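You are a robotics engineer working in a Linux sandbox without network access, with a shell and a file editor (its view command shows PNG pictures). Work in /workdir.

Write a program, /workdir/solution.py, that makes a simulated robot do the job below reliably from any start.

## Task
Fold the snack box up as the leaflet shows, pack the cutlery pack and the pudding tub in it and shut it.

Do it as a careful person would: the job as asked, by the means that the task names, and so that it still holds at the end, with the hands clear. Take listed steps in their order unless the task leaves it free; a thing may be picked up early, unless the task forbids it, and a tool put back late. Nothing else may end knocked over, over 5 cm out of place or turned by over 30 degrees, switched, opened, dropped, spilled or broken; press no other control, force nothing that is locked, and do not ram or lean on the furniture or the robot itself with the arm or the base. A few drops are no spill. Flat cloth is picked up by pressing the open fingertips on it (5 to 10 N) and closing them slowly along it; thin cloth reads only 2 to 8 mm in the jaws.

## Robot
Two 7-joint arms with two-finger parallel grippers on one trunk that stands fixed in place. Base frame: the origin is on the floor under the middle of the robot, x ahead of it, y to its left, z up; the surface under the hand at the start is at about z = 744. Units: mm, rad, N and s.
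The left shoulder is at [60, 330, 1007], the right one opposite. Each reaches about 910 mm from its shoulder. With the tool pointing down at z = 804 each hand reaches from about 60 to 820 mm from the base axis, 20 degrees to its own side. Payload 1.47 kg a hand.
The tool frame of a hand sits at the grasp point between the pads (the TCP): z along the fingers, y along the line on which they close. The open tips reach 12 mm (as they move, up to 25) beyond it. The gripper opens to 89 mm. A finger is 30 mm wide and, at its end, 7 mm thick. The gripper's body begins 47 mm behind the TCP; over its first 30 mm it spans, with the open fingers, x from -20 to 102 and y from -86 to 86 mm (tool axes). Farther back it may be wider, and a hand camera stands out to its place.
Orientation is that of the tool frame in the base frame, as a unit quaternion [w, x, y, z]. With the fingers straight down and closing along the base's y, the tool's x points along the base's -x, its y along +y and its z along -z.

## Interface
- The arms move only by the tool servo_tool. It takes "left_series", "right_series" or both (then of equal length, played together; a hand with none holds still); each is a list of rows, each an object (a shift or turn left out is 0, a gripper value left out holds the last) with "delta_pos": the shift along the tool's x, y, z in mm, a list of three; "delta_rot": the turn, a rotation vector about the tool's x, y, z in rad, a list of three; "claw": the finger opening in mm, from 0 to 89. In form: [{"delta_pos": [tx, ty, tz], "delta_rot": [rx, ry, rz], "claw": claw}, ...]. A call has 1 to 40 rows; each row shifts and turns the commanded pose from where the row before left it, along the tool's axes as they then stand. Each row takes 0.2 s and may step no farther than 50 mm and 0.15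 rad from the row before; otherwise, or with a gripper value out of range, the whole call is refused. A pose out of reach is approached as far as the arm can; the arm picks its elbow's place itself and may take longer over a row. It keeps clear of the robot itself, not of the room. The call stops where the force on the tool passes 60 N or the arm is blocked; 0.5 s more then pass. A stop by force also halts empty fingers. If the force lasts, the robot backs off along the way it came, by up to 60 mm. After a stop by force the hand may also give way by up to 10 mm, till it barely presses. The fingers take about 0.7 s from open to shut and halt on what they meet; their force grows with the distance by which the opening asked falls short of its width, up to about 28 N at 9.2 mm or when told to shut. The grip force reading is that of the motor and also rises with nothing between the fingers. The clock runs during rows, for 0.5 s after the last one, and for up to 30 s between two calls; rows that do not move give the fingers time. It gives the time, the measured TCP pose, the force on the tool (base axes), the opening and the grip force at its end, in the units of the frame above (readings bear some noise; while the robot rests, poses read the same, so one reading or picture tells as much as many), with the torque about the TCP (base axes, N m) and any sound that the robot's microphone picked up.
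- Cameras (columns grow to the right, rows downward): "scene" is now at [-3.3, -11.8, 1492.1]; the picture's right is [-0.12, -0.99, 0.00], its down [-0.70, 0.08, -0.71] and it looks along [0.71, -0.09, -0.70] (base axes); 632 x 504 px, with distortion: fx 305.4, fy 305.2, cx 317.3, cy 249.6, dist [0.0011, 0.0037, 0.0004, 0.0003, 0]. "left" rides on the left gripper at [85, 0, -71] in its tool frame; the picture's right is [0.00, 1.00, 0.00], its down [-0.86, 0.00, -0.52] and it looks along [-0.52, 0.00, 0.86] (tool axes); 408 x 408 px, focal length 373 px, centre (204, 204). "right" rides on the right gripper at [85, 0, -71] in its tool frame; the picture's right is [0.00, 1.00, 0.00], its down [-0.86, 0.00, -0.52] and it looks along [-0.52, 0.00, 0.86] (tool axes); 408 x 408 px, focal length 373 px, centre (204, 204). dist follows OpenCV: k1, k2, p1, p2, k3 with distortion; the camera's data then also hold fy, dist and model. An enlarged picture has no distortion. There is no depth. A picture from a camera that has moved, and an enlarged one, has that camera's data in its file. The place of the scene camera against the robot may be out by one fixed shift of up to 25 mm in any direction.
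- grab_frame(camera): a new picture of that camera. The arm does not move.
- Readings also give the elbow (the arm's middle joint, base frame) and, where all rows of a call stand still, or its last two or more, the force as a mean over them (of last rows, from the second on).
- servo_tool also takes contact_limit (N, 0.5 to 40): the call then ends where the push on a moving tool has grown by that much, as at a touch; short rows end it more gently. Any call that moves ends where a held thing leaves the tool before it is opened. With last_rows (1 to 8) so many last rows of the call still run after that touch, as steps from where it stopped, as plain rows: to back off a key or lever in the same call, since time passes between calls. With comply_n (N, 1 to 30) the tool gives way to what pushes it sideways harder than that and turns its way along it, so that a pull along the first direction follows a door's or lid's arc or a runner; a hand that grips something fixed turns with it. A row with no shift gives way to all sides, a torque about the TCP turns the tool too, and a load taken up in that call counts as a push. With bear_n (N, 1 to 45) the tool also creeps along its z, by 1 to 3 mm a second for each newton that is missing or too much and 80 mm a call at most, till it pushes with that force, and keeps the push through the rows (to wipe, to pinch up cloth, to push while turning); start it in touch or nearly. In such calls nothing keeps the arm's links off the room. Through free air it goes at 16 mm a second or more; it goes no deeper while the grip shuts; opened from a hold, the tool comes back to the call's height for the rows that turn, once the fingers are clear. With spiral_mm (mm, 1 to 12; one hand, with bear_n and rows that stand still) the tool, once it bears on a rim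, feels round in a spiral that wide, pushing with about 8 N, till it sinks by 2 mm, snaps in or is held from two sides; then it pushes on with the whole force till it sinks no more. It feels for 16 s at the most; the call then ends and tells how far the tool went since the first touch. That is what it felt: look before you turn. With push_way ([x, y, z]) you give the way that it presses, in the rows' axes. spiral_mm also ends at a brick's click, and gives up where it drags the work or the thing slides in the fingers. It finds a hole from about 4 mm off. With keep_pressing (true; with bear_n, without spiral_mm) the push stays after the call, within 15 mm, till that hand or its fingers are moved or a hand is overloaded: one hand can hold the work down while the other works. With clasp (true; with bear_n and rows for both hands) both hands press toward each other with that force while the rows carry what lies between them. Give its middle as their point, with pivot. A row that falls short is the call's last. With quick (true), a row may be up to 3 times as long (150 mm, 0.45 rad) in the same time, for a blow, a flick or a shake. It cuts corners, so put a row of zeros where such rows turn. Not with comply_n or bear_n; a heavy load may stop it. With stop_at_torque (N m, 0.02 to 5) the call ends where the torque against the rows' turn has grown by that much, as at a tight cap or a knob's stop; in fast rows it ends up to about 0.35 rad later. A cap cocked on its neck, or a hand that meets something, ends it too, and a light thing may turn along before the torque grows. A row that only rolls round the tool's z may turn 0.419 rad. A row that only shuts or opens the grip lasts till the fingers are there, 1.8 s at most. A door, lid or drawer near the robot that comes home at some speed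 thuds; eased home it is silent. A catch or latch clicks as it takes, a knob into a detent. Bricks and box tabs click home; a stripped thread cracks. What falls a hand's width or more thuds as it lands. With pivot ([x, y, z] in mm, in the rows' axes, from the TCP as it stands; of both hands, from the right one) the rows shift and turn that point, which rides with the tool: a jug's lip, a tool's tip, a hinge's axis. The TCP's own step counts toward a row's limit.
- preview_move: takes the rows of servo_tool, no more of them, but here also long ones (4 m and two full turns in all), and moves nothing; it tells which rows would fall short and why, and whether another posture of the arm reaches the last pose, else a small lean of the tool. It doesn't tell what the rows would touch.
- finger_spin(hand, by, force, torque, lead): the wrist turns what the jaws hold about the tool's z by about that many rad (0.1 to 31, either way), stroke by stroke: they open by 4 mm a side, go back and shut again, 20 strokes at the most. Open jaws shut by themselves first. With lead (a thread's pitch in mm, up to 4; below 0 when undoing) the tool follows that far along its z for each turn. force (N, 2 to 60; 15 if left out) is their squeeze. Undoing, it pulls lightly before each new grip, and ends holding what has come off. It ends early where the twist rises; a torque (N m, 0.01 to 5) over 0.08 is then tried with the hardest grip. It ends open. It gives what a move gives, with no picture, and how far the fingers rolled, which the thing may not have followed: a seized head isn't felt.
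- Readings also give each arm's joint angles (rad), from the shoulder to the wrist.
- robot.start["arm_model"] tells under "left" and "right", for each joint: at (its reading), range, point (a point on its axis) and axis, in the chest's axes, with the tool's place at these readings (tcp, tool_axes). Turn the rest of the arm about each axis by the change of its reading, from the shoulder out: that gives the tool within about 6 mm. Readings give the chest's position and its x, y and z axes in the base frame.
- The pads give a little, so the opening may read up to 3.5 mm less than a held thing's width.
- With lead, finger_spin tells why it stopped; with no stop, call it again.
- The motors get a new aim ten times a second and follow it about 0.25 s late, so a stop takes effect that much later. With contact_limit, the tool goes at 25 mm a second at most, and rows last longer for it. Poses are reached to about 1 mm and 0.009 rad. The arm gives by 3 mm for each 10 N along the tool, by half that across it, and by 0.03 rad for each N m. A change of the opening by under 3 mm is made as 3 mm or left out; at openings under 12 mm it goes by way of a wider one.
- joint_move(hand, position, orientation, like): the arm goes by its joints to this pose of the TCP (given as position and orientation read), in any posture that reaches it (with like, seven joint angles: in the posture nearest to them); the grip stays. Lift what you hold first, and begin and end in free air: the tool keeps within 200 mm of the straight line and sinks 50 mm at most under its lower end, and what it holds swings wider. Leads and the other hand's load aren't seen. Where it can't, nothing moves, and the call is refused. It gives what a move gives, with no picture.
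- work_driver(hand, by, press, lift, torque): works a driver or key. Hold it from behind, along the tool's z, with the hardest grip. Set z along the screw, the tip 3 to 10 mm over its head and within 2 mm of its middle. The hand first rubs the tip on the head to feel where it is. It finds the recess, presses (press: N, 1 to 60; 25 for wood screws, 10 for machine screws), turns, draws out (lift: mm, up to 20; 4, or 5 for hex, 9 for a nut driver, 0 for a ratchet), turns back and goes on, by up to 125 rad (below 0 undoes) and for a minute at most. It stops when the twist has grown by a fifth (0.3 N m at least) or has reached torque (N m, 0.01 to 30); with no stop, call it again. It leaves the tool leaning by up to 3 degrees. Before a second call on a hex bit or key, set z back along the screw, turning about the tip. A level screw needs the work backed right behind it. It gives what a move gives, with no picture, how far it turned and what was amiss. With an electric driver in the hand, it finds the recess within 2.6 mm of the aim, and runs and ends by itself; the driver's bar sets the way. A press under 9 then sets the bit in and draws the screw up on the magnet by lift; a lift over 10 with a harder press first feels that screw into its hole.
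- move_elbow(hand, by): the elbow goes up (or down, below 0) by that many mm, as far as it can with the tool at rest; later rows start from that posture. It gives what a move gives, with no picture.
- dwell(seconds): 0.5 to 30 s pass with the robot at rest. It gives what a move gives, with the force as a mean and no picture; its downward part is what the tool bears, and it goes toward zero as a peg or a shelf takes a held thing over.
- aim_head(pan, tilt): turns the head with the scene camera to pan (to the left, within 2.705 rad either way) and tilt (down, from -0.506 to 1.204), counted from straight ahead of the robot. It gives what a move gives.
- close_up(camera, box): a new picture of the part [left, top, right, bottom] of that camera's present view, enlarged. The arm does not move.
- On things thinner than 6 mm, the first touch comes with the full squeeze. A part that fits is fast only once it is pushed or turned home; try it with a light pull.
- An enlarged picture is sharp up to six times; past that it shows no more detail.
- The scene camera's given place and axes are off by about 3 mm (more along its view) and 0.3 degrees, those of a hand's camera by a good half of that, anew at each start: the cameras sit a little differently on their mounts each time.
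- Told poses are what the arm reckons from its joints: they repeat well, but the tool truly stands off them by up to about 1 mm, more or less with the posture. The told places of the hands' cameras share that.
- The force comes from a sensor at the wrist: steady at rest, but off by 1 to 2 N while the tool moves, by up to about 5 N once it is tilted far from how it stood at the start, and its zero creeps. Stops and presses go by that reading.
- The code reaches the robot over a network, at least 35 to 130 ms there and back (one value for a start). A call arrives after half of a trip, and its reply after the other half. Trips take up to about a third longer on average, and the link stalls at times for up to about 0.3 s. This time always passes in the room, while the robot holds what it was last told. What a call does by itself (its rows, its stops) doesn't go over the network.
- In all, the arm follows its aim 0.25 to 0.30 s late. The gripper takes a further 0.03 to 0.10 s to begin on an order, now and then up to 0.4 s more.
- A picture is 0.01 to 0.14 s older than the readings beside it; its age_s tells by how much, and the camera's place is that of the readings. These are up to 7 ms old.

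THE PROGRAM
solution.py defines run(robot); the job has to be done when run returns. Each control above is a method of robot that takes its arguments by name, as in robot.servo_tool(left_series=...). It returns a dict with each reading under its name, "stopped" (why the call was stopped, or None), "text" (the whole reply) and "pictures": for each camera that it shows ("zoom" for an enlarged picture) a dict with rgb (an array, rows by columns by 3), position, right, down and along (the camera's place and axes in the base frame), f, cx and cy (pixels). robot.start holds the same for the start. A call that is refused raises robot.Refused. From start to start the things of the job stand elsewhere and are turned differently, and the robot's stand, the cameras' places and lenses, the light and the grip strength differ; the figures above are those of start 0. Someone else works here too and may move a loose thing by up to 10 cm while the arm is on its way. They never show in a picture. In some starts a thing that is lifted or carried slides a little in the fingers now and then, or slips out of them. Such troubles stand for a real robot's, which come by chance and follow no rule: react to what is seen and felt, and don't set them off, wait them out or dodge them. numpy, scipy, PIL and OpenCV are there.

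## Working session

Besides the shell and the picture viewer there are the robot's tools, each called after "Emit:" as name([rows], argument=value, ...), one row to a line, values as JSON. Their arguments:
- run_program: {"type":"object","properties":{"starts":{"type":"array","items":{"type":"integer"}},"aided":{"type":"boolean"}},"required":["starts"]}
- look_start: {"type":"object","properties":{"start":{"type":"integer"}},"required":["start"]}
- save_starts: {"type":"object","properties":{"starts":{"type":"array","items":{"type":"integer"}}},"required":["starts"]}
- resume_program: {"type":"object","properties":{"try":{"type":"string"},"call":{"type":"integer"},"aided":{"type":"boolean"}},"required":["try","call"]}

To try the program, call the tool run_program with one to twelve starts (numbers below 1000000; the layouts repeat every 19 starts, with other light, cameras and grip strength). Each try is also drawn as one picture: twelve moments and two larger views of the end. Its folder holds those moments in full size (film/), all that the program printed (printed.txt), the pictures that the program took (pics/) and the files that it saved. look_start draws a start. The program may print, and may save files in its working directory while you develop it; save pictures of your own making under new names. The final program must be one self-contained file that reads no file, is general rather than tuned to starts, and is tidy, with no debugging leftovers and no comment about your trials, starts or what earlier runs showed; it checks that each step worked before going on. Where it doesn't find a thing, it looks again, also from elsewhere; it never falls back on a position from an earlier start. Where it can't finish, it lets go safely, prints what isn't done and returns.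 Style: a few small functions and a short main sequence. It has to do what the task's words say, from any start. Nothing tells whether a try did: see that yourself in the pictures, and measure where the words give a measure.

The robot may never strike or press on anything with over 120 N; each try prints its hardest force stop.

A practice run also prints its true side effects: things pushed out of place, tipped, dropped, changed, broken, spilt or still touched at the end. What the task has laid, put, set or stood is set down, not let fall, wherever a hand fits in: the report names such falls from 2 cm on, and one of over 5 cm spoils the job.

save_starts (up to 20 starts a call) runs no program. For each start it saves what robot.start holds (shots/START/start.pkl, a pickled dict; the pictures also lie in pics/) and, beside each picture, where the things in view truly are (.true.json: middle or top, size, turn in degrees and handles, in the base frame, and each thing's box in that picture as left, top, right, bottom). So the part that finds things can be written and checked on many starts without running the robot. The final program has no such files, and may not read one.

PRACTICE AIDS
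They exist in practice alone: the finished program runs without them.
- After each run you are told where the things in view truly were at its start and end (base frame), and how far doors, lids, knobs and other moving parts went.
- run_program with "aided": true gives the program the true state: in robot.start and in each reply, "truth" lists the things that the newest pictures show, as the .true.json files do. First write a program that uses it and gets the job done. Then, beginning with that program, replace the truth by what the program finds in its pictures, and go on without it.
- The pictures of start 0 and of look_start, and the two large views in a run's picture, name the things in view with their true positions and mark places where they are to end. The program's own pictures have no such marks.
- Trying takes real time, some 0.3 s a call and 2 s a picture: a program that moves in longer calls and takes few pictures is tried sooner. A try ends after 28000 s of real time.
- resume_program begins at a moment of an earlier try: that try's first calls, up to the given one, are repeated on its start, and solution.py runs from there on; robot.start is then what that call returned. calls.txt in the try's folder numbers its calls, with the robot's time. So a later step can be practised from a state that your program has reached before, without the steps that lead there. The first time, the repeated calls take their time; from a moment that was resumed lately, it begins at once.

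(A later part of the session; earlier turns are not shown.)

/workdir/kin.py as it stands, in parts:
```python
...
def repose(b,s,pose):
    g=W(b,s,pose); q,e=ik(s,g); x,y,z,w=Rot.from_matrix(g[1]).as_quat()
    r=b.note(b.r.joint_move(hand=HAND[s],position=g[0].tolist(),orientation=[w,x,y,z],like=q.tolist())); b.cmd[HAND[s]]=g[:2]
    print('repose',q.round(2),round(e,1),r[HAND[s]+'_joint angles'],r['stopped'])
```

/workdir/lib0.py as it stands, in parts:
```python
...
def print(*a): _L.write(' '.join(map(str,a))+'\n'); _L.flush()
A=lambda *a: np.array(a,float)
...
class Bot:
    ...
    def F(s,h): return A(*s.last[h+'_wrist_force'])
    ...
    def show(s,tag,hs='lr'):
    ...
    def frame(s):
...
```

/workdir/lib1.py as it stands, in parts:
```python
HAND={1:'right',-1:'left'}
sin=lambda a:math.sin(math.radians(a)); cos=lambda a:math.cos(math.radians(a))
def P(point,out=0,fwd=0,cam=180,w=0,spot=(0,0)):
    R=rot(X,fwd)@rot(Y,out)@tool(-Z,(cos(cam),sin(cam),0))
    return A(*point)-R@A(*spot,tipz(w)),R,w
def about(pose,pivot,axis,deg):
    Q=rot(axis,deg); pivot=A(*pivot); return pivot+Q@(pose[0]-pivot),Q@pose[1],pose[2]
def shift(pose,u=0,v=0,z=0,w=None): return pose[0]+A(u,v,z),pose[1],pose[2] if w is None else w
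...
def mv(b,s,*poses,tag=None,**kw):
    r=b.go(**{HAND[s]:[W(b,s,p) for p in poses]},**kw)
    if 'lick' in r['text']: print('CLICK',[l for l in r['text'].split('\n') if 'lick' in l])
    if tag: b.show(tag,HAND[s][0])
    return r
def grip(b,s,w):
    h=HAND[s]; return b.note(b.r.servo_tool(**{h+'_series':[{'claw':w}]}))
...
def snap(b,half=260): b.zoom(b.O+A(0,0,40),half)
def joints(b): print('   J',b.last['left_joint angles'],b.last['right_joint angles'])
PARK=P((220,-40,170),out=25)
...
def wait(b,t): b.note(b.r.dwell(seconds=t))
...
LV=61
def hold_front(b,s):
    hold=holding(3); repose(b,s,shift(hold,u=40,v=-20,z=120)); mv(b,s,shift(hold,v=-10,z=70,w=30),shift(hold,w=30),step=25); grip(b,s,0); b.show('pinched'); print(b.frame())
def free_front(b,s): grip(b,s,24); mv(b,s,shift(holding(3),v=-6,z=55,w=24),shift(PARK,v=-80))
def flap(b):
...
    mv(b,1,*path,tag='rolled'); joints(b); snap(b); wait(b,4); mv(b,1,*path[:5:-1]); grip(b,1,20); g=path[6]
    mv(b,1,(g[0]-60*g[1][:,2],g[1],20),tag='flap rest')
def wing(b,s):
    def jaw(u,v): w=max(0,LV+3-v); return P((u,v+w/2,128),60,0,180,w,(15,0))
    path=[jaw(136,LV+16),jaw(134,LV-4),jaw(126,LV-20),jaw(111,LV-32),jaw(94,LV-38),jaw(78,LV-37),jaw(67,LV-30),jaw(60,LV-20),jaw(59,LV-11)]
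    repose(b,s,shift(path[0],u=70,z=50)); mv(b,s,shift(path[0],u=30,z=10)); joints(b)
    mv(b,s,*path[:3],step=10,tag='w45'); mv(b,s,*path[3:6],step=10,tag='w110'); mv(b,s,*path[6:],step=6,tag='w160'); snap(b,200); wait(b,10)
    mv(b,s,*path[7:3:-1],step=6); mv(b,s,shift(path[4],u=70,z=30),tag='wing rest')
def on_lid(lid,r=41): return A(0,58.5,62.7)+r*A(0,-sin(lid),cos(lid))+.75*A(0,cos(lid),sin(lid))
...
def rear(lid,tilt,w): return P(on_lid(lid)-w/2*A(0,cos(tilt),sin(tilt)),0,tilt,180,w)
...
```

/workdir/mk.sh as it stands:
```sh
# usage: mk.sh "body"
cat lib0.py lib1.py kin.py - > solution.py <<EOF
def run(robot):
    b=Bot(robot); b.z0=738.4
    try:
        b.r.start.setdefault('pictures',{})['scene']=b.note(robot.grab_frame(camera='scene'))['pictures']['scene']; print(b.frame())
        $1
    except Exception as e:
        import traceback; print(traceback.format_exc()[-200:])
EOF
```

```bash
cd /workdir && cat lib1.py && cat main.py && cat kin.py
```

```text
HAND={1:'right',-1:'left'}
sin=lambda a:math.sin(math.radians(a)); cos=lambda a:math.cos(math.radians(a))
def P(point,out=0,fwd=0,cam=180,w=0,spot=(0,0)):
    R=rot(X,fwd)@rot(Y,out)@tool(-Z,(cos(cam),sin(cam),0))
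    return A(*point)-R@A(*spot,tipz(w)),R,w
def about(pose,pivot,axis,deg):
    Q=rot(axis,deg); pivot=A(*pivot); return pivot+Q@(pose[0]-pivot),Q@pose[1],pose[2]
def shift(pose,u=0,v=0,z=0,w=None): return pose[0]+A(u,v,z),pose[1],pose[2] if w is None else w
def W(b,s,pose):
    M=np.diag([s,1,1.]); return b.O+b.B@M@pose[0],b.B@M@pose[1]@np.diag([1,s,1.]),pose[2]
def mv(b,s,*poses,tag=None,**kw):
    r=b.go(**{HAND[s]:[W(b,s,p) for p in poses]},**kw)
    if 'lick' in r['text']: print('CLICK',[l for l in r['text'].split('\n') if 'lick' in l])
    if tag: b.show(tag,HAND[s][0])
    return r
def grip(b,s,w):
    h=HAND[s]; return b.note(b.r.servo_tool(**{h+'_series':[{'claw':w}]}))
def press(b,s,pose,force=13):
    h=HAND[s]; mv(b,s,shift(pose,z=80),shift(pose,z=8)); tare=b.F(h); d=A(0,0,-3)
    for i in range(10):
        mv(b,s,shift(pose,*d),step=4); err=b.B.T@(b.F(h)-tare)-force*Z
        if np.linalg.norm(err)<.22*force: break
        d+=.45*err*A(s,1,1)
    b.show('press%d'%i,h[0])
def unpress(b,s,pose):
    mv(b,s,shift(pose,z=12),step=8); mv(b,s,shift(pose,z=80)); b.sync(HAND[s])
def snap(b,half=260): b.zoom(b.O+A(0,0,40),half)
def joints(b): print('   J',b.last['left_joint angles'],b.last['right_joint angles'])
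PARK=P((220,-40,170),out=25)
SIDEHOLD=about(P((204,0,1.5),out=38,w=60,spot=(-15,0)),(204,0,0),Z,-35)
def front_wall(b):
    hold=P((45,50,1.5),out=25,fwd=-10,spot=(-15,0)); z=0
    def arc(a,r,t): return P((-40,-58.5-r*cos(a),z+r*sin(a)),fwd=t,cam=270,spot=(-15,0))
    mv(b,1,shift(arc(0,66,-1),z=100),shift(arc(0,66,-1),z=10))
    press(b,-1,hold,15); z=2; tare=b.F('right'); feel=lambda:b.B.T@(b.F('right')-tare)
    while feel()[2]<1.2:
        z-=.6; mv(b,1,arc(0,66,-1),step=3)
    b.show('table z=%.1f'%z,'r')
    for r in np.arange(64.5,45,-1.5):
        mv(b,1,arc(0,r,-1),step=1); F=feel()
        if -F[1]>.65*F[2]+3: break
        z+=np.clip((F[2]-3.5)/8,-.5,1)
    mv(b,1,arc(5,r,1),arc(12,r-1,12),arc(19,r-2,24),arc(32,r-2,25),step=10,tag='lift')
    mv(b,1,arc(22,72,0),step=10,tag='off'); b.frame()
    mv(b,1,arc(2,68,0),arc(2,58,0),arc(12,55,10),arc(25,54,20),arc(45,52,25),arc(60,48,30),step=10,tag='again')
    assert b.cur['front wall']['now']>30
    mv(b,1,*[arc(a,45,30) for a in(80,100,120,135,146)],step=20,tag='over')
    b.note(b.r.dwell(seconds=6))
    mv(b,1,*[arc(a,45,30) for a in(120,90,65)],arc(65,100,20),tag='fw')
    mv(b,1,P((100,-70,140),out=20)); unpress(b,-1,hold)
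def back_wall1(b):
    pinch=P((35,-58.5,20),out=20); pinch=about(pinch,(0,-58.5,0),X,6)
    hold=P((80,92,1.5),out=35,fwd=-10,spot=(-15,0))
    mv(b,-1,shift(hold,z=80))
    mv(b,1,shift(pinch,z=70,w=40),shift(pinch,w=40),step=25); grip(b,1,0); b.show('pinched')
    press(b,-1,hold)
    path=[about(about(pinch,(0,-58.5,.75),X,a*.45),(0,58.5,.75),X,-a) for a in range(0,81,10)]
    mv(b,1,*path[1:],step=20,tag='base up'); joints(b); snap(b)
    mv(b,1,*path[7:3:-1],step=20,tag='back')
    mv(b,-1,shift(hold,z=10),step=8); mv(b,-1,shift(hold,u=60,v=10,z=130),shift(PARK,v=100,z=30))
    mv(b,1,*path[3::-1],step=20,tag='down'); press(b,-1,SIDEHOLD); grip(b,1,40); mv(b,1,shift(pinch,z=70,w=40),tag='bw1')

def need(b,name,lo):
    snap(b); v=b.T[name]['now']; print('== t',b.last['t'],name,v,b.frame()); assert v>lo
def wait(b,t): b.note(b.r.dwell(seconds=t))
def behind(a,u=None,r=None):
    K=A((9,106,55,0,120),(50,106,55,0,120),(65,104,55,-10,115),(80,100,52,-22,108),(95,96,50,-25,102),(110,92,48,-20,98),(122,90,46,-12,96),(140,86,45,0,96),(160,84,42,8,96))
    u0,o,f,r0=(np.interp(a,K[:,0],K[:,i]) for i in range(1,5)); r=r or r0
    return P((u or u0,58.5+r*cos(a),r*sin(a)),o,f)
def back_wall2(b,peak=150):
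    mv(b,1,PARK,shift(behind(9,190),z=100),behind(9,190))
    mv(b,1,*[behind(a) for a in(9,20,35,50,65,80,95,110,122,135,peak)],step=20,tag='over'); snap(b)
    wait(b,20); b.show('held')
    mv(b,1,*[behind(a) for a in(135,122,110,95)],step=20); mv(b,1,behind(75),step=5,turn=.03)
    mv(b,1,behind(60),behind(60,200),step=25,tag='bw2')
def ear_point(g,a,r=42,h=33,wall=82):
    return A(98.5,g*(58.5+h*cos(wall)),h*sin(wall))+r*cos(a)*X+r*sin(a)*A(0,-g*sin(wall),cos(wall))
def ears(b,s):
    path=[P(ear_point(1,a),o,f,c,spot=(15,0)) for a,o,f,c in((-35,50,0,225),(5,50,3,225),(30,50,10,225),(70,45,22,215),(110,40,25,195),(135,38,26,185),(160,38,27,180))]
    repose(b,s,shift(path[0],u=70,z=80)); mv(b,s,shift(path[0],u=30,z=10))
    mv(b,s,*path,step=15,tag='be'); snap(b,200); wait(b,10)
    mv(b,s,*path[5:2:-1],shift(path[3],u=25,z=50),step=20,tag='be rest')
    path=[P(ear_point(-1,a),38,spot=(15,0)) for a in(-50,10,40,70,100,125,149)]
    mv(b,s,shift(path[0],u=20,z=55),path[0]); mv(b,s,*path[1:],step=15,tag='fe'); snap(b,200); wait(b,10)
    mv(b,s,*path[5:2:-1],shift(path[3],u=35,z=55),step=20,tag='fe rest')
def holding(lean): return about(P((42,-58.5,20),out=30),(0,-58.5,0),X,lean)
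def side(b,s,pivot,tilt):
    hold=holding(8)
    repose(b,-s,shift(hold,u=40,z=120)); mv(b,-s,shift(hold,z=70,w=44),shift(hold,w=44),step=25); grip(b,-s,0); b.show('pinched'); print(b.frame())
    mv(b,-s,about(hold,(pivot,0,0),Y,tilt),step=10,turn=.05,tag='tilt')
    O,B=b.O,b.B; Q=rot(Y,-s*tilt); c=A(-s*pivot,0,0); b.O,b.B=O+B@(c-Q@c),B@Q
    ears(b,s)
    def arc(a,o,r=100): return P((100.85+r*cos(a),-12,r*sin(a)),o,15,90)
    repose(b,s,shift(arc(0,45),u=70,z=110)); mv(b,s,shift(arc(-14,55),u=55)); mv(b,s,arc(-14,55),step=20,tag='under'); snap(b)
    mv(b,s,arc(5,50),arc(20,42),arc(35,32),arc(50,20),arc(65,10),arc(82,5),step=15,tag='raised'); snap(b,200); wait(b,10)
    mv(b,s,arc(65,10),arc(40,25),shift(arc(35,25),u=50,z=70),step=20,tag='rest')
    b.O,b.B=O,B
    mv(b,-s,hold,holding(-1),step=10,turn=.05,tag='lower')
def nudge(b):
    repose(b,1,shift(PARK,u=30,v=150,z=30))
    mv(b,1,behind(50,180),behind(50),behind(65),behind(80),behind(90),step=20,tag='nudge'); wait(b,5)
    mv(b,1,behind(75),step=4,turn=.03); mv(b,1,behind(60),shift(behind(60,200),z=80),step=25); snap(b); b.show('nudged')
def roll(b,s):
    def arc(a,o): return P((100.85+105*cos(a),-12,105*sin(a)),o,15,90)
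    def fin(u,z,w): return P((u,-12,z),0,15,90,w,(0,-w/2))
    repose(b,s,shift(arc(35,25),u=50,z=110))
    mv(b,s,shift(arc(35,25),u=30),arc(35,25),arc(50,18),arc(65,5),arc(72,0),step=20,tag='72')
    mv(b,s,fin(133,100,45),fin(110,104,45),step=12,tag='up')
    mv(b,s,fin(85,103,45),fin(68,90,45),fin(60,72,45),step=12,tag='half'); snap(b,200)
    mv(b,s,fin(60,55,45),fin(63,35,41),fin(68,22,36),step=5,contact_limit=10,tag='down'); snap(b,200)
    for w in(24,13): mv(b,s,fin(103-w,20,w),step=2,tag='w%d'%w)
    mv(b,s,P((98.4,-12,19),0,15,90),step=1,tag='shut'); r=grip(b,s,0); b.show('shut')
def sides(b):
    mv(b,-1,PARK); side(b,-1,152,15); grip(b,1,44); mv(b,1,shift(holding(0),z=70,w=44),PARK); need(b,'left outer wall',40)
    side(b,1,101,15); need(b,'right outer wall',40); nudge(b); b.frame(); roll(b,1)
    grip(b,-1,44); mv(b,-1,shift(holding(0),z=110,w=44),tag='right done'); need(b,'right wall top',70)
    roll(b,-1)
    for s in(1,-1): grip(b,s,30); mv(b,s,P((98.4,-30,90),0,15,90,30),P((200,-80,150),20,15,90,30),tag='done')
    snap(b,200)
def world(p,R,w): return A(*p)-R@A(0,0,tipz(w)),R,w
def unW(b,s,g):
    M=np.diag([s,1,1.]); return M@b.B.T@(g[0]-b.O),M@b.B.T@g[1]@np.diag([1,s,1.]),g[2]
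def pack(b):
    for s in(1,-1): mv(b,s,P((260,-80,250),20,15,110,30),P((260,-60,250),20,0,180,30))
    t=b.T['cutlery pack']; c=A(*t['centre']); d=A(cos(t['yaw']),sin(t['yaw']),0); d*=np.sign(d@(c-A(60,330,0)))
    g=unW(b,-1,world(c-3*Z,tool(-Z*cos(15)+d*sin(15),d),32))
    repose(b,-1,shift(g,z=200)); mv(b,-1,shift(g,z=60,w=60),shift(g,w=60),step=20); grip(b,-1,28); b.show('got %.1f'%b.last['left_grasp_force'])
    put=P((0,34,16),15,30,180,32)
    mv(b,-1,shift(g,z=240,w=28),tag='lift'); mv(b,-1,shift(put,u=60,v=-80,z=240,w=28),shift(put,v=-25,z=90,w=28)); joints(b)
    mv(b,-1,shift(put,v=-2,z=40,w=28),shift(put,w=28),step=12,tag='put'); snap(b,200); grip(b,-1,40)
    mv(b,-1,shift(put,z=40,w=40),shift(put,v=-25,z=110,w=40),shift(put,u=60,v=-80,z=240,w=40),step=20,tag='out'); snap(b,200); print(b.B.T@(b.T['cutlery pack']['centre']-b.O),b.T['cutlery pack']['yaw'],b.frame())
    c=A(751,156,764); d=unit((c-A(60,330,0))*A(1,1,0))
    g=unW(b,-1,world(c-6*Z+d*4,tool(-Z*cos(28)+d*sin(28),d),56))
    repose(b,-1,shift(g,z=200)); mv(b,-1,shift(g,z=60,w=85),shift(g,w=85),step=20); b.zoom(c,60)
    for w in(58,55,52,49): grip(b,-1,w); b.show('got %.1f'%b.last['left_grasp_force'])
    put=P((0,-17,14),0,28,90,56)
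    mv(b,-1,shift(g,z=240,w=w),tag='lift'); mv(b,-1,shift(put,u=60,v=-40,z=240,w=w),shift(put,v=-10,z=90,w=w)); joints(b)
    mv(b,-1,shift(put,z=60,w=w),shift(put,z=2,w=w),shift(put,v=16,z=2,w=w),shift(put,v=13,w=w),step=8,tag='put'); snap(b,200); grip(b,-1,70)
    mv(b,-1,shift(put,v=0,z=50,w=70),shift(put,v=-30,z=120,w=70),shift(put,u=60,v=-40,z=240),shift(PARK,z=80),step=25,tag='out'); snap(b,200); print([b.B.T@(b.T[n]['centre']-b.O) for n in('cutlery pack','pudding tub')],b.frame())
LV=61
def hold_front(b,s):
    hold=holding(3); repose(b,s,shift(hold,u=40,v=-20,z=120)); mv(b,s,shift(hold,v=-10,z=70,w=30),shift(hold,w=30),step=25); grip(b,s,0); b.show('pinched'); print(b.frame())
def free_front(b,s): grip(b,s,24); mv(b,s,shift(holding(3),v=-6,z=55,w=24),shift(PARK,v=-80))
def flap(b):
    g=P((68,LV+1,200),75,0,0); path=[about(g,(0,LV+1,177),X,a) for a in range(0,111,10)]
    repose(b,1,shift(g,u=90,z=50)); mv(b,1,shift(g,u=50,z=14,w=50),shift(g,w=50),step=20); grip(b,1,0); b.show('flap'); joints(b)
    mv(b,1,*path,tag='rolled'); joints(b); snap(b); wait(b,4); mv(b,1,*path[:5:-1]); grip(b,1,20); g=path[6]
    mv(b,1,(g[0]-60*g[1][:,2],g[1],20),tag='flap rest')
def wing(b,s):
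    def jaw(u,v): w=max(0,LV+3-v); return P((u,v+w/2,128),60,0,180,w,(15,0))
    path=[jaw(136,LV+16),jaw(134,LV-4),jaw(126,LV-20),jaw(111,LV-32),jaw(94,LV-38),jaw(78,LV-37),jaw(67,LV-30),jaw(60,LV-20),jaw(59,LV-11)]
    repose(b,s,shift(path[0],u=70,z=50)); mv(b,s,shift(path[0],u=30,z=10)); joints(b)
    mv(b,s,*path[:3],step=10,tag='w45'); mv(b,s,*path[3:6],step=10,tag='w110'); mv(b,s,*path[6:],step=6,tag='w160'); snap(b,200); wait(b,10)
    mv(b,s,*path[7:3:-1],step=6); mv(b,s,shift(path[4],u=70,z=30),tag='wing rest')
def on_lid(lid,r=41): return A(0,58.5,62.7)+r*A(0,-sin(lid),cos(lid))+.75*A(0,cos(lid),sin(lid))
def on_flap(lid,flap,s=41): return on_lid(lid,115)+s*A(0,-sin(lid+flap),cos(lid+flap))
def rear(lid,tilt,w): return P(on_lid(lid)-w/2*A(0,cos(tilt),sin(tilt)),0,tilt,180,w)
def front(lid,flap,tilt,w): return P(on_flap(lid,flap,16)+w/2*A(0,cos(tilt),sin(tilt)),0,tilt,180,w)
def ridge(lid,flap):
    d=on_lid(lid)-on_flap(lid,flap)
    return rear(lid,math.degrees(math.atan2(d[2],d[1])),np.linalg.norm(d))
def guide(lid):
    tip=on_lid(lid,75); d=A(0,61,48)-on_lid(max(lid,56),75)
    return P(tip+d/2,0,math.degrees(math.atan2(d[2],d[1])),180,np.linalg.norm(d))
def both(b,L,R,tag,**kw): b.go(left=[W(b,-1,p) for p in L],right=[W(b,1,p) for p in R],**kw); b.show(tag); snap(b,200); assert max(b.F('left')[2],b.F('right')[2])<12
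def tuck(lid,flap,s):
    n=A(0,cos(lid+flap),sin(lid+flap))
    return P(on_flap(lid,flap,s)+4*n,20-lid*.15,25+lid*.3,180,0,(-15,0))
def shut(b,s):
    repose(b,1,shift(guide(20),u=220,v=20,z=20)); repose(b,-1,shift(tuck(0,60,16),z=60))
    both(b,[tuck(0,60,16),tuck(15,66,16),tuck(30,70,16)],[shift(guide(20),u=220,v=20,z=20)],'l30',step=10); mv(b,1,shift(guide(20),v=10,z=10),guide(26)); joints(b)
    both(b,[tuck(43,75,17),tuck(56,85,20)],[guide(41),guide(56)],'l56',step=8)
    both(b,[tuck(56,100,28),tuck(56,110,36)],[guide(56)],'tuck',step=5)
    both(b,[tuck(63,110,32),tuck(70,108,26)],[guide(63),guide(70)],'l70',step=4)
    mv(b,-s,shift(tuck(70,108,26),v=-25,z=5),step=8); mv(b,-s,shift(tuck(70,108,26),v=-70,z=70),shift(PARK,v=-80),tag='off')
    mv(b,s,guide(80),guide(86),guide(92),step=4,tag='shut'); snap(b,200); wait(b,10)
    mv(b,s,shift(guide(88),v=4),shift(guide(88),v=8,z=30),step=4); mv(b,s,shift(guide(88),z=100),PARK); snap(b,200); b.said={}; b.show('end'); wait(b,20); snap(b,130); b.show('end')
def lid(b):
    hold_front(b,-1); flap(b); wing(b,1); free_front(b,-1); hold_front(b,1); wing(b,-1); free_front(b,1); snap(b); print('t',b.last['t'],b.frame()); shut(b,-1)
def run(robot):
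    b=Bot(robot); b.z0=738.4
    try:
        print(b.frame())
        b.go(left=W(b,-1,PARK),right=W(b,1,P((0,-130,200),cam=270)))
        b.note(robot.grab_frame(camera='scene'))
        front_wall(b); need(b,'front wall',70)
        back_wall1(b); b.frame()
        back_wall2(b); need(b,'back wall',70)
        ears(b,1); need(b,'right back ear',55); tray(b); sides(b)
    except Exception as e:
        import traceback; print(traceback.format_exc()[-200:])
JP=A((60,0,0),(60,0,0),(60,0,293),(112.5,0,293),(35,0,635.5),(35,0,635.5),(-40.9,0,732.5),(-40.9,0,882.3))
LO=A(-3.054,-2.025,-3.054,-.052,-3.054,-1.658,-3.054); HI=A(3.054,2.059,3.054,3.159,3.054,3.107,3.054)
def fk(s,q):
    R=np.eye(3); p=JP[0]+A(0,-330*s,1007); pts=[]; axes=[]
    for i in range(7):
        c,n=math.cos(q[i]),math.sin(q[i]); pts.append(p)
        if i%2: axes.append(R[:,1]); R=R@A((c,0,n),(0,1,0),(-n,0,c))
        else: axes.append(s*R[:,2]); R=R@A((c,-s*n,0),(s*n,c,0),(0,0,1))
        p=p+R@(JP[i+1]-JP[i])
    axes=np.array(axes); pts=np.array(pts)
    return p,R*A(-1,-1,1),np.vstack([np.cross(axes,p-pts).T/300,axes.T]),pts
def err6(p,R,g):
    return np.r_[(g[0]-p)/300,Rot.from_matrix(g[1]@R.T).as_rotvec()]
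def ik(s,g):
    d=g[0]-247*g[1][:,2]-A(60,-330*s,0); az=math.atan2(d[1],d[0]); h='right' if s>0 else 'left'
    q=A(s*az,.5,0,1.9,0,.75,s*(az-split(g[1],h)[2])); q0=q.copy()
    for i in range(80):
        p,R,J,_=fk(s,q); e=err6(p,R,g); Ji=J.T@np.linalg.inv(J@J.T+1e-3*np.eye(6))
        pull=A(q0[0]-q[0],0,-q[2],0,-q[4],0,0)*(.15 if i<70 else 0)
        dq=Ji@e+pull-Ji@J@pull; q=np.clip(q+dq*min(1,.25/np.abs(dq).max()),LO,HI)
    return q,np.linalg.norm(e)*300
def repose(b,s,pose):
    g=W(b,s,pose); q,e=ik(s,g); x,y,z,w=Rot.from_matrix(g[1]).as_quat()
    r=b.note(b.r.joint_move(hand=HAND[s],position=g[0].tolist(),orientation=[w,x,y,z],like=q.tolist())); b.cmd[HAND[s]]=g[:2]
    print('repose',q.round(2),round(e,1),r[HAND[s]+'_joint angles'],r['stopped'])
```

View /workdir/start0/pics/000_scene.png

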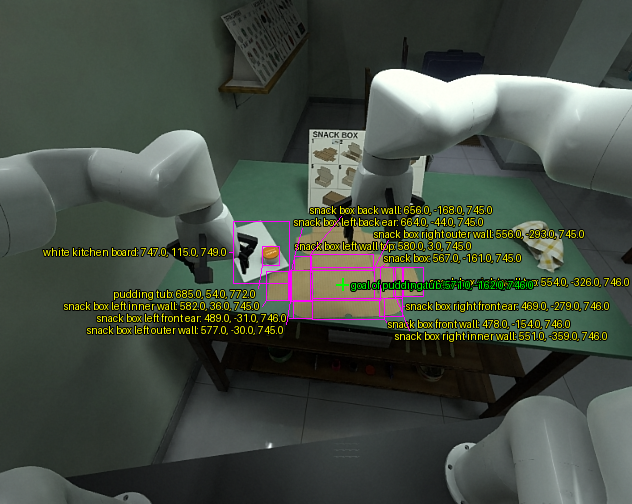

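```bash
cd /workdir && ls runs pics | head -80; cat mont.py; cat shots/0/pics/*scene*.true.json | head -c 3000; ls shots/0/pics
```

```text
pics:

runs:
002_start9
003_start10
004_start10
005_start10
006_start10
007_start10
008_start10
009_start10
010_start10
011_start10
012_start10
013_start15
014_start15
015_start15
016_start10
017_start10
018_start10
019_start10
020_start10
021_start10
022_start10
023_start10
024_start10
025_start10
026_start10
027_start10
028_start10
029_start10
030_start10
031_start10
032_start10
033_start10
034_start10
035_start10
036_start10
037_start10
038_start10
039_start10
040_start10
041_start10
042_start10
043_start10
044_start10
045_start10
046_start12
import sys,glob
from PIL import Image, ImageDraw
def mont(files,out,cols=3,w=None):
    ims=[Image.open(f).convert('RGB') for f in files]
    if w: ims=[i.resize((w,int(i.height*w/i.width))) for i in ims]
    W=max(i.width for i in ims);H=max(i.height for i in ims)
    M=Image.new('RGB',(W*min(cols,len(ims)),H*((len(ims)+cols-1)//cols)))
    for k,i in enumerate(ims):
        ImageDraw.Draw(i).text((2,2),files[k].split('/')[-1],fill=(255,255,0))
        M.paste(i,(W*(k%cols),H*(k//cols)))
    M.save(out)
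if __name__=='__main__':
    mont(sys.argv[3:],'m.png',int(sys.argv[1]),int(sys.argv[2]) or None)
{"time_s": 0.0, "things": [{"name": "snack box", "centre": [567.0, -161.0, 745.0], "size": [201.0, 117.0, 2.0], "yaw": -94.0, "tilt": 0, "foot_top_z": [744.0, 747.0], "box": [310, 267, 380, 300]}, {"name": "cutlery pack", "centre": [766.0, 165.0, 762.0], "size": [165.0, 32.0, 17.0], "yaw": -161.0, "tilt": 0, "foot_top_z": [752.0, 771.0]}, {"name": "snack box inside", "top": [571.0, -162.0, 746.0], "size": [162.0, 91.0], "yaw": -94.0}, {"name": "pudding tub", "centre": [685.0, 54.0, 772.0], "size": [56.0, 56.0, 36.0], "yaw": 111.0, "tilt": 0, "foot_top_z": [754.0, 790.0], "box": [262, 246, 279, 265]}, {"name": "snack box left inner wall", "centre": [582.0, 36.0, 745.0], "handles": [[584.0, 59.0, 745.0]], "moves": "turns", "axis": [1.0, -0.08, 0.0], "pivot": [580.0, 6.0, 745.0], "now": 0.0, "shut_open": [90.0, 0.0], "box": [266, 271, 289, 300]}, {"name": "snack box left front ear", "centre": [489.0, -31.0, 746.0], "handles": [[494.0, -10.0, 746.0]], "moves": "turns", "axis": [1.0, -0.08, 0.0], "pivot": [485.0, -56.0, 746.0], "now": -0.0, "shut_open": [90.0, 0.0], "box": [293, 300, 312, 318]}, {"name": "snack box left wall top", "centre": [580.0, 3.0, 745.0], "moves": "turns", "axis": [1.0, -0.08, 0.0], "pivot": [579.0, 1.0, 745.0], "now": -0.1, "shut_open": [90.0, 0.0], "box": [288, 271, 291, 300]}, {"name": "snack box front wall", "centre": [478.0, -154.0, 746.0], "moves": "turns", "axis": [0.08, 1.0, 0.0], "pivot": [508.0, -157.0, 746.0], "now": -0.0, "shut_open": [90.0, 0.0], "box": [312, 298, 384, 319]}, {"name": "snack box left outer wall", "centre": [577.0, -30.0, 745.0], "moves": "turns", "axis": [1.0, -0.08, 0.0], "pivot": [575.0, -61.0, 745.0], "now": -0.0, "shut_open":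 [90.0, 0.0], "box": [290, 270, 312, 301]}, {"name": "snack box right front ear", "centre": [469.0, -279.0, 746.0], "handles": [[472.0, -299.0, 746.0]], "moves": "turns", "axis": [-1.0, 0.08, 0.0], "pivot": [469.0, -253.0, 746.0], "now": -0.0, "shut_open": [90.0, 0.0], "box": [379, 298, 402, 316]}, {"name": "snack box right outer wall", "centre": [556.0, -293.0, 745.0], "moves": "turns", "axis": [-1.0, 0.08, 0.0], "pivot": [559.0, -262.0, 745.0], "now": 0.0, "shut_open": [90.0, 0.0], "box": [374, 267, 402, 298]}, {"name": "snack box right wall top", "centre": [554.0, -326.0, 746.0], "moves": "turns", "axis": [-1.0, 0.08, 0.0], "pivot": [554.0, -324.0, 746.0], "now": -0.0, "shut_open": [90.0, 0.0], "box": [393, 267, 403, 296]}, {"name": "snack box left back ear", "centre": [664.0, -44.0, 745.0], "handles": [[662.0, -24.0, 745.0]], "moves": "turns", "axis": [1.0, -0.08, 0.0], "pivot": [664.0, -70.0, 745.0], "now": 0.0, "shut_open": [90.0, 0.0], "box": [294, 256, 311, 270]}, {"name": "snack box right inner wall", "centre": [551.0, -359.0, 746.0], "handles": [[550.0, -382.0, 745.0]], "moves": "turns", "axis": [-1.0, 0.08, 0.0], "pivot": [554.0, -329.0, 746.0], "now": -0.0, "shut_open": [90.0, 0.0], "box": [395, 267, 423, 296]}, {"name": "white kitchen board", "centre": [747.0, 1000_left.json
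000_left.png
000_left.true.json
000_right.json
000_right.png
000_right.true.json
000_scene.json
000_scene.png
000_scene.true.json
```

```bash
cd /workdir && ls runs/002_start9/pics runs/003_start10/pics | head -40; ls runs/044_start10/pics runs/043_start10/pics; cat runs/044_start10/log.txt | cut -c1-200; cat runs/045_start10/log.txt | cut -c1-200
```

```text
runs/002_start9/pics:
000_left.json
000_left.png
000_right.json
000_right.png
000_scene.json
000_scene.png
001_zoom.json
001_zoom.png
002_zoom.json
002_zoom.png
003_zoom.json
003_zoom.png
004_zoom.json
004_zoom.png
005_zoom.json
005_zoom.png
006_zoom.json
006_zoom.png
007_zoom.json
007_zoom.png
008_zoom.json
008_zoom.png
009_right.json
009_right.png

runs/003_start10/pics:
000_left.json
000_left.png
000_right.json
000_right.png
000_scene.json
000_scene.png
005_zoom.json
005_zoom.png
008_zoom.json
008_zoom.png
009_zoom.json
009_zoom.png
013_zoom.json
runs/043_start10/pics:
264_zoom.json
264_zoom.png
265_scene.json
265_scene.png
271_zoom.json
271_zoom.png
275_zoom.json
275_zoom.png
277_zoom.json
277_zoom.png
282_zoom.json
282_zoom.png
286_zoom.json
286_zoom.png
289_zoom.json
289_zoom.png

runs/044_start10/pics:
264_zoom.json
264_zoom.png
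265_scene.json
265_scene.png
(array([ 490.3, -195.3,  738.4]), -94.43)
 68, in call
           ~~~~~~~~~~~~^^
Refused: it found no way there; nothing moved

(array([ 490.3, -195.3,  738.4]), -94.43)
repose [-0.14  0.98 -0.02  0.87 -0.04  2.02 -1.66] 0.0 [-0.136, 0.981, -0.031, 0.862, -0.037, 2.025, -1.658] None
repose [ 0.88  0.43 -0.02  1.56 -0.05  0.6  -0.83] 0.0 [0.888, 0.429, -0.031, 1.56, -0.045, 0.6, -0.836] None
l30 |l F-0.7,0.0,1.2 |r F-0.1,-0.0,0.4 w86.0 | BW=91 FW=85 LFE=90 LIW=100 LLW=95 LWT=80 RBE=90 RIW=97 RLW=94 ROW=90 RWT=82 TF=64 box 33,6,1 -104 0
   J [1.251, 0.405, -0.339, 1.902, -0.463, 0.29, -0.342] [0.122, 0.941, 0.091, 1.011, 0.117, 1.899, -1.293]
l56 |l F-0.5,-0.0,1.2 |r F0.5,0.4,0.4 w86.0 | L=4 RFE=90 box -106,-18,1 -90 0
tuck |l F-0.6,0.3,1.1 |r F0.2,0.5,0.4 w86.0 |  box -106,-18,1 -90 0
l70 |l F-0.8,0.1,1.3 |r F0.5,0.4,0.8 w82.8 |  box -108,-30,1 -96 0
off |l F-1.2,-0.2,0.1 |  box -108,-31,1 -96 0
  SOUND heard: click, click ['stopped', 'text', 't', 'chest position', 'chest axes', 'head pan, tilt', 'heard', 'truth', 'pictures']
CLICK ['heard: click, click']
shut |r F-0.6,1.0,3.2 w79.2 heard:click, click | RIW=91 RWT=88 box -117,-47,1 -105 0
end |l F-1.1,-0.5,0.0 |r F0.3,0.3,0.2 | BW=91 FW=87 LIW=100 LLW=95 LOW=90 LWT=80 RFE=90 RIW=91 RLW=95 RWT=88 TF=63 box -117,-46,1 -105 0
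end |l F-0.8,-0.5,0.2 |r F0.3,0.4,0.5 |  box -117,-46,1 -105 0
```

```bash
cd /workdir && python3 mont.py 3 420 runs/002_start9/pics/00[1-6]_zoom.png && cp m.png m0.png && python3 mont.py 4 330 runs/043_start10/pics/*zoom.png
```

```text
(no output)
```

View /workdir/m0.png

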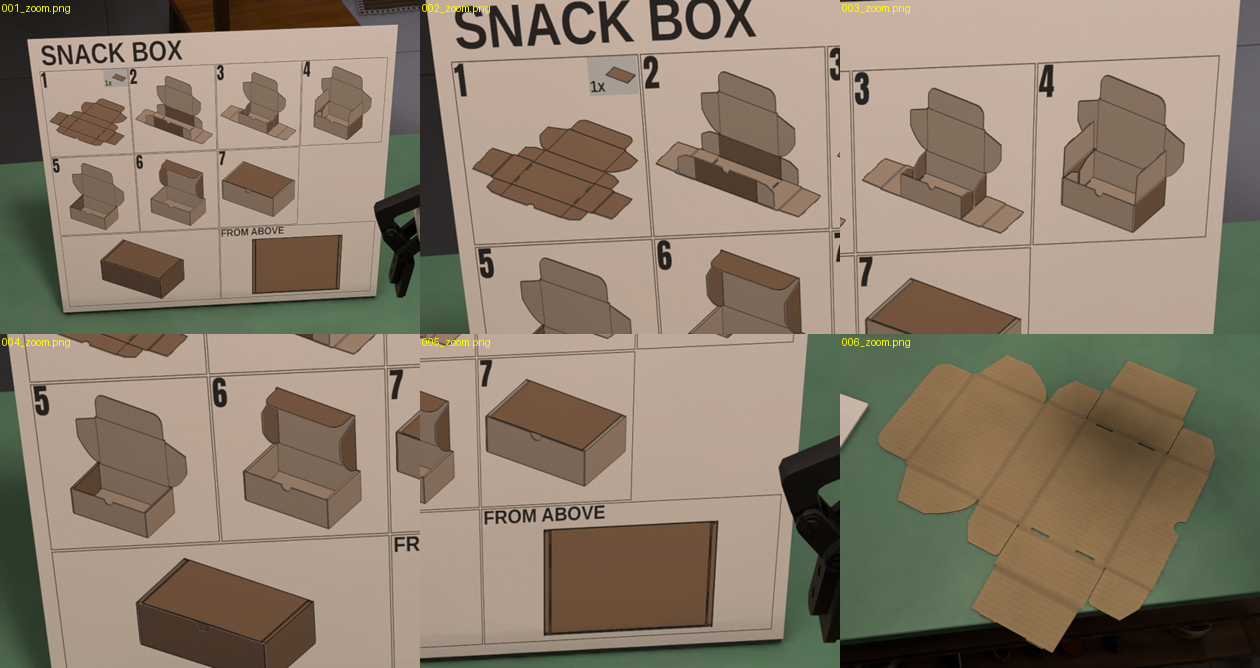

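View /workdir/m.png

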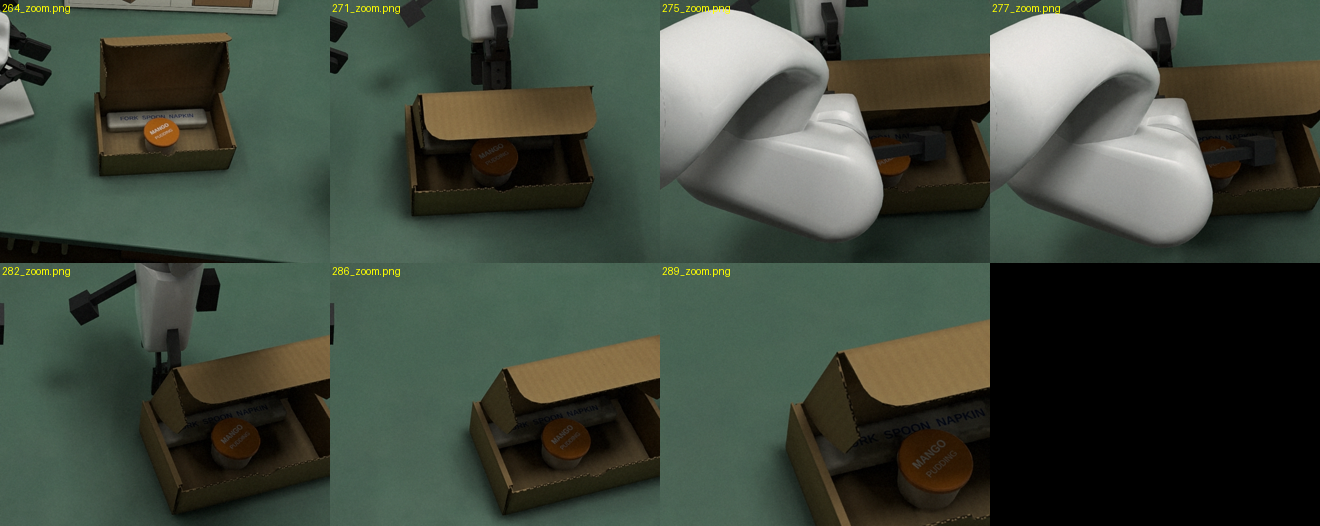

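```bash
cd /workdir && sed -n 175,190p runs/035_start10/calls.txt; head -12 runs/036_start10/log.txt | cut -c1-220
python3 - <<'E'
s=open('lib1.py').read()
i=s.index('def flap(b):'); j=s.index('def wing(b,s):')
s=s[:i]+'''def flap(b):
    g=P((66,LV+1,215),78,0,0); path=[about(g,(0,LV+1,177),X,a) for a in range(0,141,10)]
    repose(b,1,shift(g,u=150,z=50)); mv(b,1,shift(g,u=50,z=14,w=50),shift(g,w=50),step=20); grip(b,1,0); b.show('flap'); joints(b)
    mv(b,1,*path,tag='rolled'); joints(b); snap(b); wait(b,15); mv(b,1,*path[:7:-1]); grip(b,1,20); g=path[8]
    mv(b,1,(g[0]-100*g[1][:,2],g[1],20),tag='flap rest')
'''+s[j:]
s=s.replace("path=[jaw(136,LV+16),jaw(134,LV-4),jaw(126,LV-20),jaw(111,LV-32)","path=[jaw(137,LV+20),jaw(137,LV-4),jaw(130,LV-22),jaw(112,LV-33)")
i=s.index('def rear(lid')
s=s[:i]+'''def pin_pose(v=-25): return P((97,v,63),4,25,0,0,(-15,0))
def pin(b,s,force=8):
    g=pin_pose(); h=HAND[s]; repose(b,s,shift(g,u=130,v=-30,z=90)); mv(b,s,shift(g,u=10,z=40),shift(g,z=12)); tare=b.F(h); z=7
    for i in range(12):
        mv(b,s,shift(g,z=z),step=3); f=(b.F(h)-tare)[2]
        if f>.8*force: break
        z-=min(1.5,(force-f)*.3)
    b.show('pin z=%.1f'%z,h[0])
def unpin(b,s): g=pin_pose(); mv(b,s,shift(g,z=14),step=5); mv(b,s,shift(g,u=15,z=40),shift(g,u=130,v=-30,z=90))
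def astride(lid,flap,s,tilt,u=30):
    tip=on_flap(lid,flap,s); y=A(0,cos(tilt),sin(tilt)); n=A(0,cos(lid),sin(lid)); w=(on_lid(lid)-tip)@n/(y@n)
    return P(tip+w/2*y+u*X,15,tilt,180,w,(-15,0))
def shut(b,s=1):
    g=astride(0,105,38,0); repose(b,s,shift(g,u=200,z=80)); mv(b,s,shift(g,z=70),shift(g,z=35))
    for k in((5,103,38,0),(25,103,38,0),(45,105,38,10),(56,112,38,18),(63,112,36,20),(69,110,33,20)):
        mv(b,s,astride(*k),step=6,tag=str(k)); snap(b,200)
    def top(lid,r,w,t): return P(on_lid(lid,r)-w/2*A(0,cos(t),sin(t))+30*X,15,t,180,w,(-15,0))
    mv(b,s,top(72,80,60,12),top(80,80,65,5),top(88,80,65,0),step=4,tag='88'); snap(b,200)
    mv(b,s,top(91,80,65,0),step=2,tag='91');mv(b,s,top(93,80,65,0),step=2,tag='93'); wait(b,15); mv(b,s,top(84,80,65,0),step=1); mv(b,s,shift(top(84,80,65,0),z=80),PARK,tag='up')
def lid(b):
    flap(b); wing(b,1); free_front(b,-1); hold_front(b,1); wing(b,-1); free_front(b,1); snap(b); print('t',b.last['t'],b.frame())
    pin(b,1); unpin(b,1); print(b.frame()); pin(b,-1); snap(b,200); shut(b); unpin(b,-1); wait(b,20); snap(b,130); b.said={}; b.show('end')
'''
open('lib1.py','w').write(s)
E
sh mk.sh "lid(b)"
```

```text
175 390.4 s servo_tool
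176 390.6 s close_up
177 391.7 s servo_tool
178 397.3 s servo_tool
179 397.5 s close_up
180 399.0 s joint_move
181 400.9 s servo_tool
182 402.1 s servo_tool
183 404.5 s joint_move
184 406.4 s servo_tool
185 407.7 s servo_tool
186 414.5 s servo_tool
(array([ 490. , -195.6,  738.4]), -94.1)
repose [-0.71  0.43  0.14  1.79  1.    1.76  0.82] 0.0 [-0.684, 0.428, 0.117, 1.789, 1.014, 1.766, 0.819] None
flap |l F-1.1,-1.0,-0.3 w2.0 |r F0.4,0.7,0.6 w2.0 | BW=87 FW=87 LFE=90 LIW=100 LOW=90 LWT=79 L=3 RFE=90 RWT=82 box 0,0,1 -94 0
   J [0.651, 0.552, 0.239, 2.011, 0.85, 0.283, -1.614] [-0.565, 0.405, 0.18, 1.976, 1.108, 1.555, 0.74]
rolled |r F0.0,-0.1,1.1 w2.0 | RIW=97 ROW=90 TF=109 box -1,-0,1 -94 0
   J [0.654, 0.55, 0.236, 2.011, 0.846, 0.283, -1.609] [-0.744, 0.534, 0.264, 2.215, 1.372, 1.613, -1.484]
flap rest |r F0.2,0.1,0.5 w20.0 | TF=60 box -1,-0,1 -94 0
repose [-0.74  0.53  0.18  1.7   0.78  1.56 -2.34] 0.0 [-0.747, 0.538, 0.188, 1.698, 0.78, 1.56, -2.34] None
   J [0.651, 0.552, 0.237, 2.011, 0.848, 0.283, -1.613] [-0.698, 0.55, 0.213, 1.806, 0.819, 1.429, -2.386]
w45 |r F2.7,0.8,0.5 w22.8 | BW=91 L=6 RLW=22 box -2,1,3 -94 1
w110 |r F1.7,0.6,0.3 w40.8 | L=4 RLW=115 box -1,-0,3 -94 1
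w160 |r F0.9,-0.6,0.4 w14.0 | L=-1 RLW=159 box -2,1,1 -94 0
```

Emit:
resume_program(try="035_start10", call=182, aided=true)

```text
start 10: the program ran to its end; ended at 602 s after 84 calls; force stops 0; side effects: none; picture: runs/047_start10/film.png
truly, at the start (base frame, mm): snack box middle [490.0, -201.0, 739.0], turned -92.0 degrees; cutlery pack middle [656.0, 57.0, 755.0], turned 11.0 degrees; snack box inside top [494.0, -201.0, 740.0], turned -92.0 degrees; pudding tub middle [751.0, 156.0, 764.0], turned -77.0 degrees; snack box right outer wall middle [484.0, -333.0, 739.0], turned to -0.0 degrees (shut 90.0, open 0.0); snack box right back ear middle [572.0, -329.0, 739.0], turned to 0.0 degrees (shut 90.0, open 0.0); snack box right wall top middle [483.0, -366.0, 739.0], turned to -0.0 degrees (shut 90.0, open 0.0); snack box back wall middle [579.0, -205.0, 739.0], turned to -0.0 degrees (shut 90.0, open 0.0); snack box right inner wall middle [481.0, -399.0, 739.0], turned to 0.0 degrees (shut 90.0, open 0.0); snack box right front ear middle [397.0, -321.0, 739.0], turned to -0.0 degrees (shut 90.0, open 0.0); snack box right lid wing middle [664.0, -324.0, 739.0], turned to 0.0 degrees (shut 90.0, open 0.0); snack box front wall middle [401.0, -197.0, 739.0], turned to 0.0 degrees (shut 90.0, open 0.0); snack box lid middle [668.0, -209.0, 739.0], turned to 0.0 degrees (shut 90.0, open 0.0); snack box left inner wall middle [498.0, -3.0, 739.0], turned to 0.0 degrees (shut 90.0, open 0.0); snack box left back ear middle [583.0, -80.0, 739.0], turned to 0.0 degrees (shut 90.0, open 0.0); snack box left outer wall middle [496.0, -69.0, 739.0], turned to -0.0 degrees (shut 90.0, open 0.0)
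truly, at the end (base frame, mm): snack box middle [512.0, -189.0, 739.0], turned -83.0 degrees; cutlery pack middle [547.0, -186.0, 749.0], turned -85.0 degrees; pudding tub middle [505.0, -190.0, 758.0], turned -56.0 degrees; snack box left lid wing middle [498.0, -100.0, 818.0], turned to 95.0 degrees (shut 90.0, open 0.0); snack box left wall top middle [499.0, -91.0, 801.0], turned to 87.4 degrees (shut 90.0, open 0.0); snack box right lid wing middle [521.0, -279.0, 818.0], turned to 94.4 degrees (shut 90.0, open 0.0); snack box right wall top middle [524.0, -287.0, 801.0], turned to 88.1 degrees (shut 90.0, open 0.0); snack box left front ear middle [467.0, -96.0, 768.0], turned to 89.5 degrees (shut 90.0, open 0.0); snack box left outer wall middle [499.0, -89.0, 770.0], turned to 89.6 degrees (shut 90.0, open 0.0); snack box left inner wall middle [499.0, -94.0, 771.0], turned to 92.0 degrees (shut 90.0, open 0.0); snack box right front ear middle [492.0, -291.0, 768.0], turned to 89.5 degrees (shut 90.0, open 0.0); snack box right outer wall middle [525.0, -289.0, 770.0], turned to 89.6 degrees (shut 90.0, open 0.0); snack box right inner wall middle [524.0, -284.0, 771.0], turned to 91.2 degrees (shut 90.0, open 0.0); snack box tuck flap middle [457.0, -196.0, 854.0], turned to 72.5 degrees (shut 90.0, open 0.0); snack box lid middle [525.0, -188.0, 836.0], turned to 53.2 degrees (shut 90.0, open 0.0); snack box front wall middle [454.0, -197.0, 770.0], turned to 90.2 degrees (shut 90.0, open 0.0)
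truly, parts that move: snack box right outer wall turns from 90 (shut) to 0 (open) degrees: -0 at the start, -0 to 90 on the way, 89.6 at the end; snack box right back ear turns from 90 (shut) to 0 (open) degrees: 0 at the start, 0 to 0 on the way, 0 at the end; snack box right wall top turns from 90 (shut) to 0 (open) degrees: -0 at the start, -0 to 88.2 on the way, 88.1 at the end; snack box back wall turns from 90 (shut) to 0 (open) degrees: -0 at the start, -0 to 91.2 on the way, 89.5 at the end; snack box right inner wall turns from 90 (shut) to 0 (open) degrees: 0 at the start, 0 to 98.2 on the way, 91.2 at the end; snack box right front ear turns from 90 (shut) to 0 (open) degrees: -0 at the start, -0 to 89.7 on the way, 89.5 at the end; snack box right lid wing turns from 90 (shut) to 0 (open) degrees: 0 at the start, -16.1 to 158.6 on the way, 94.4 at the end; snack box front wall turns from 90 (shut) to 0 (open) degrees: 0 at the start, 0 to 90.2 on the way, 90.2 at the end
```

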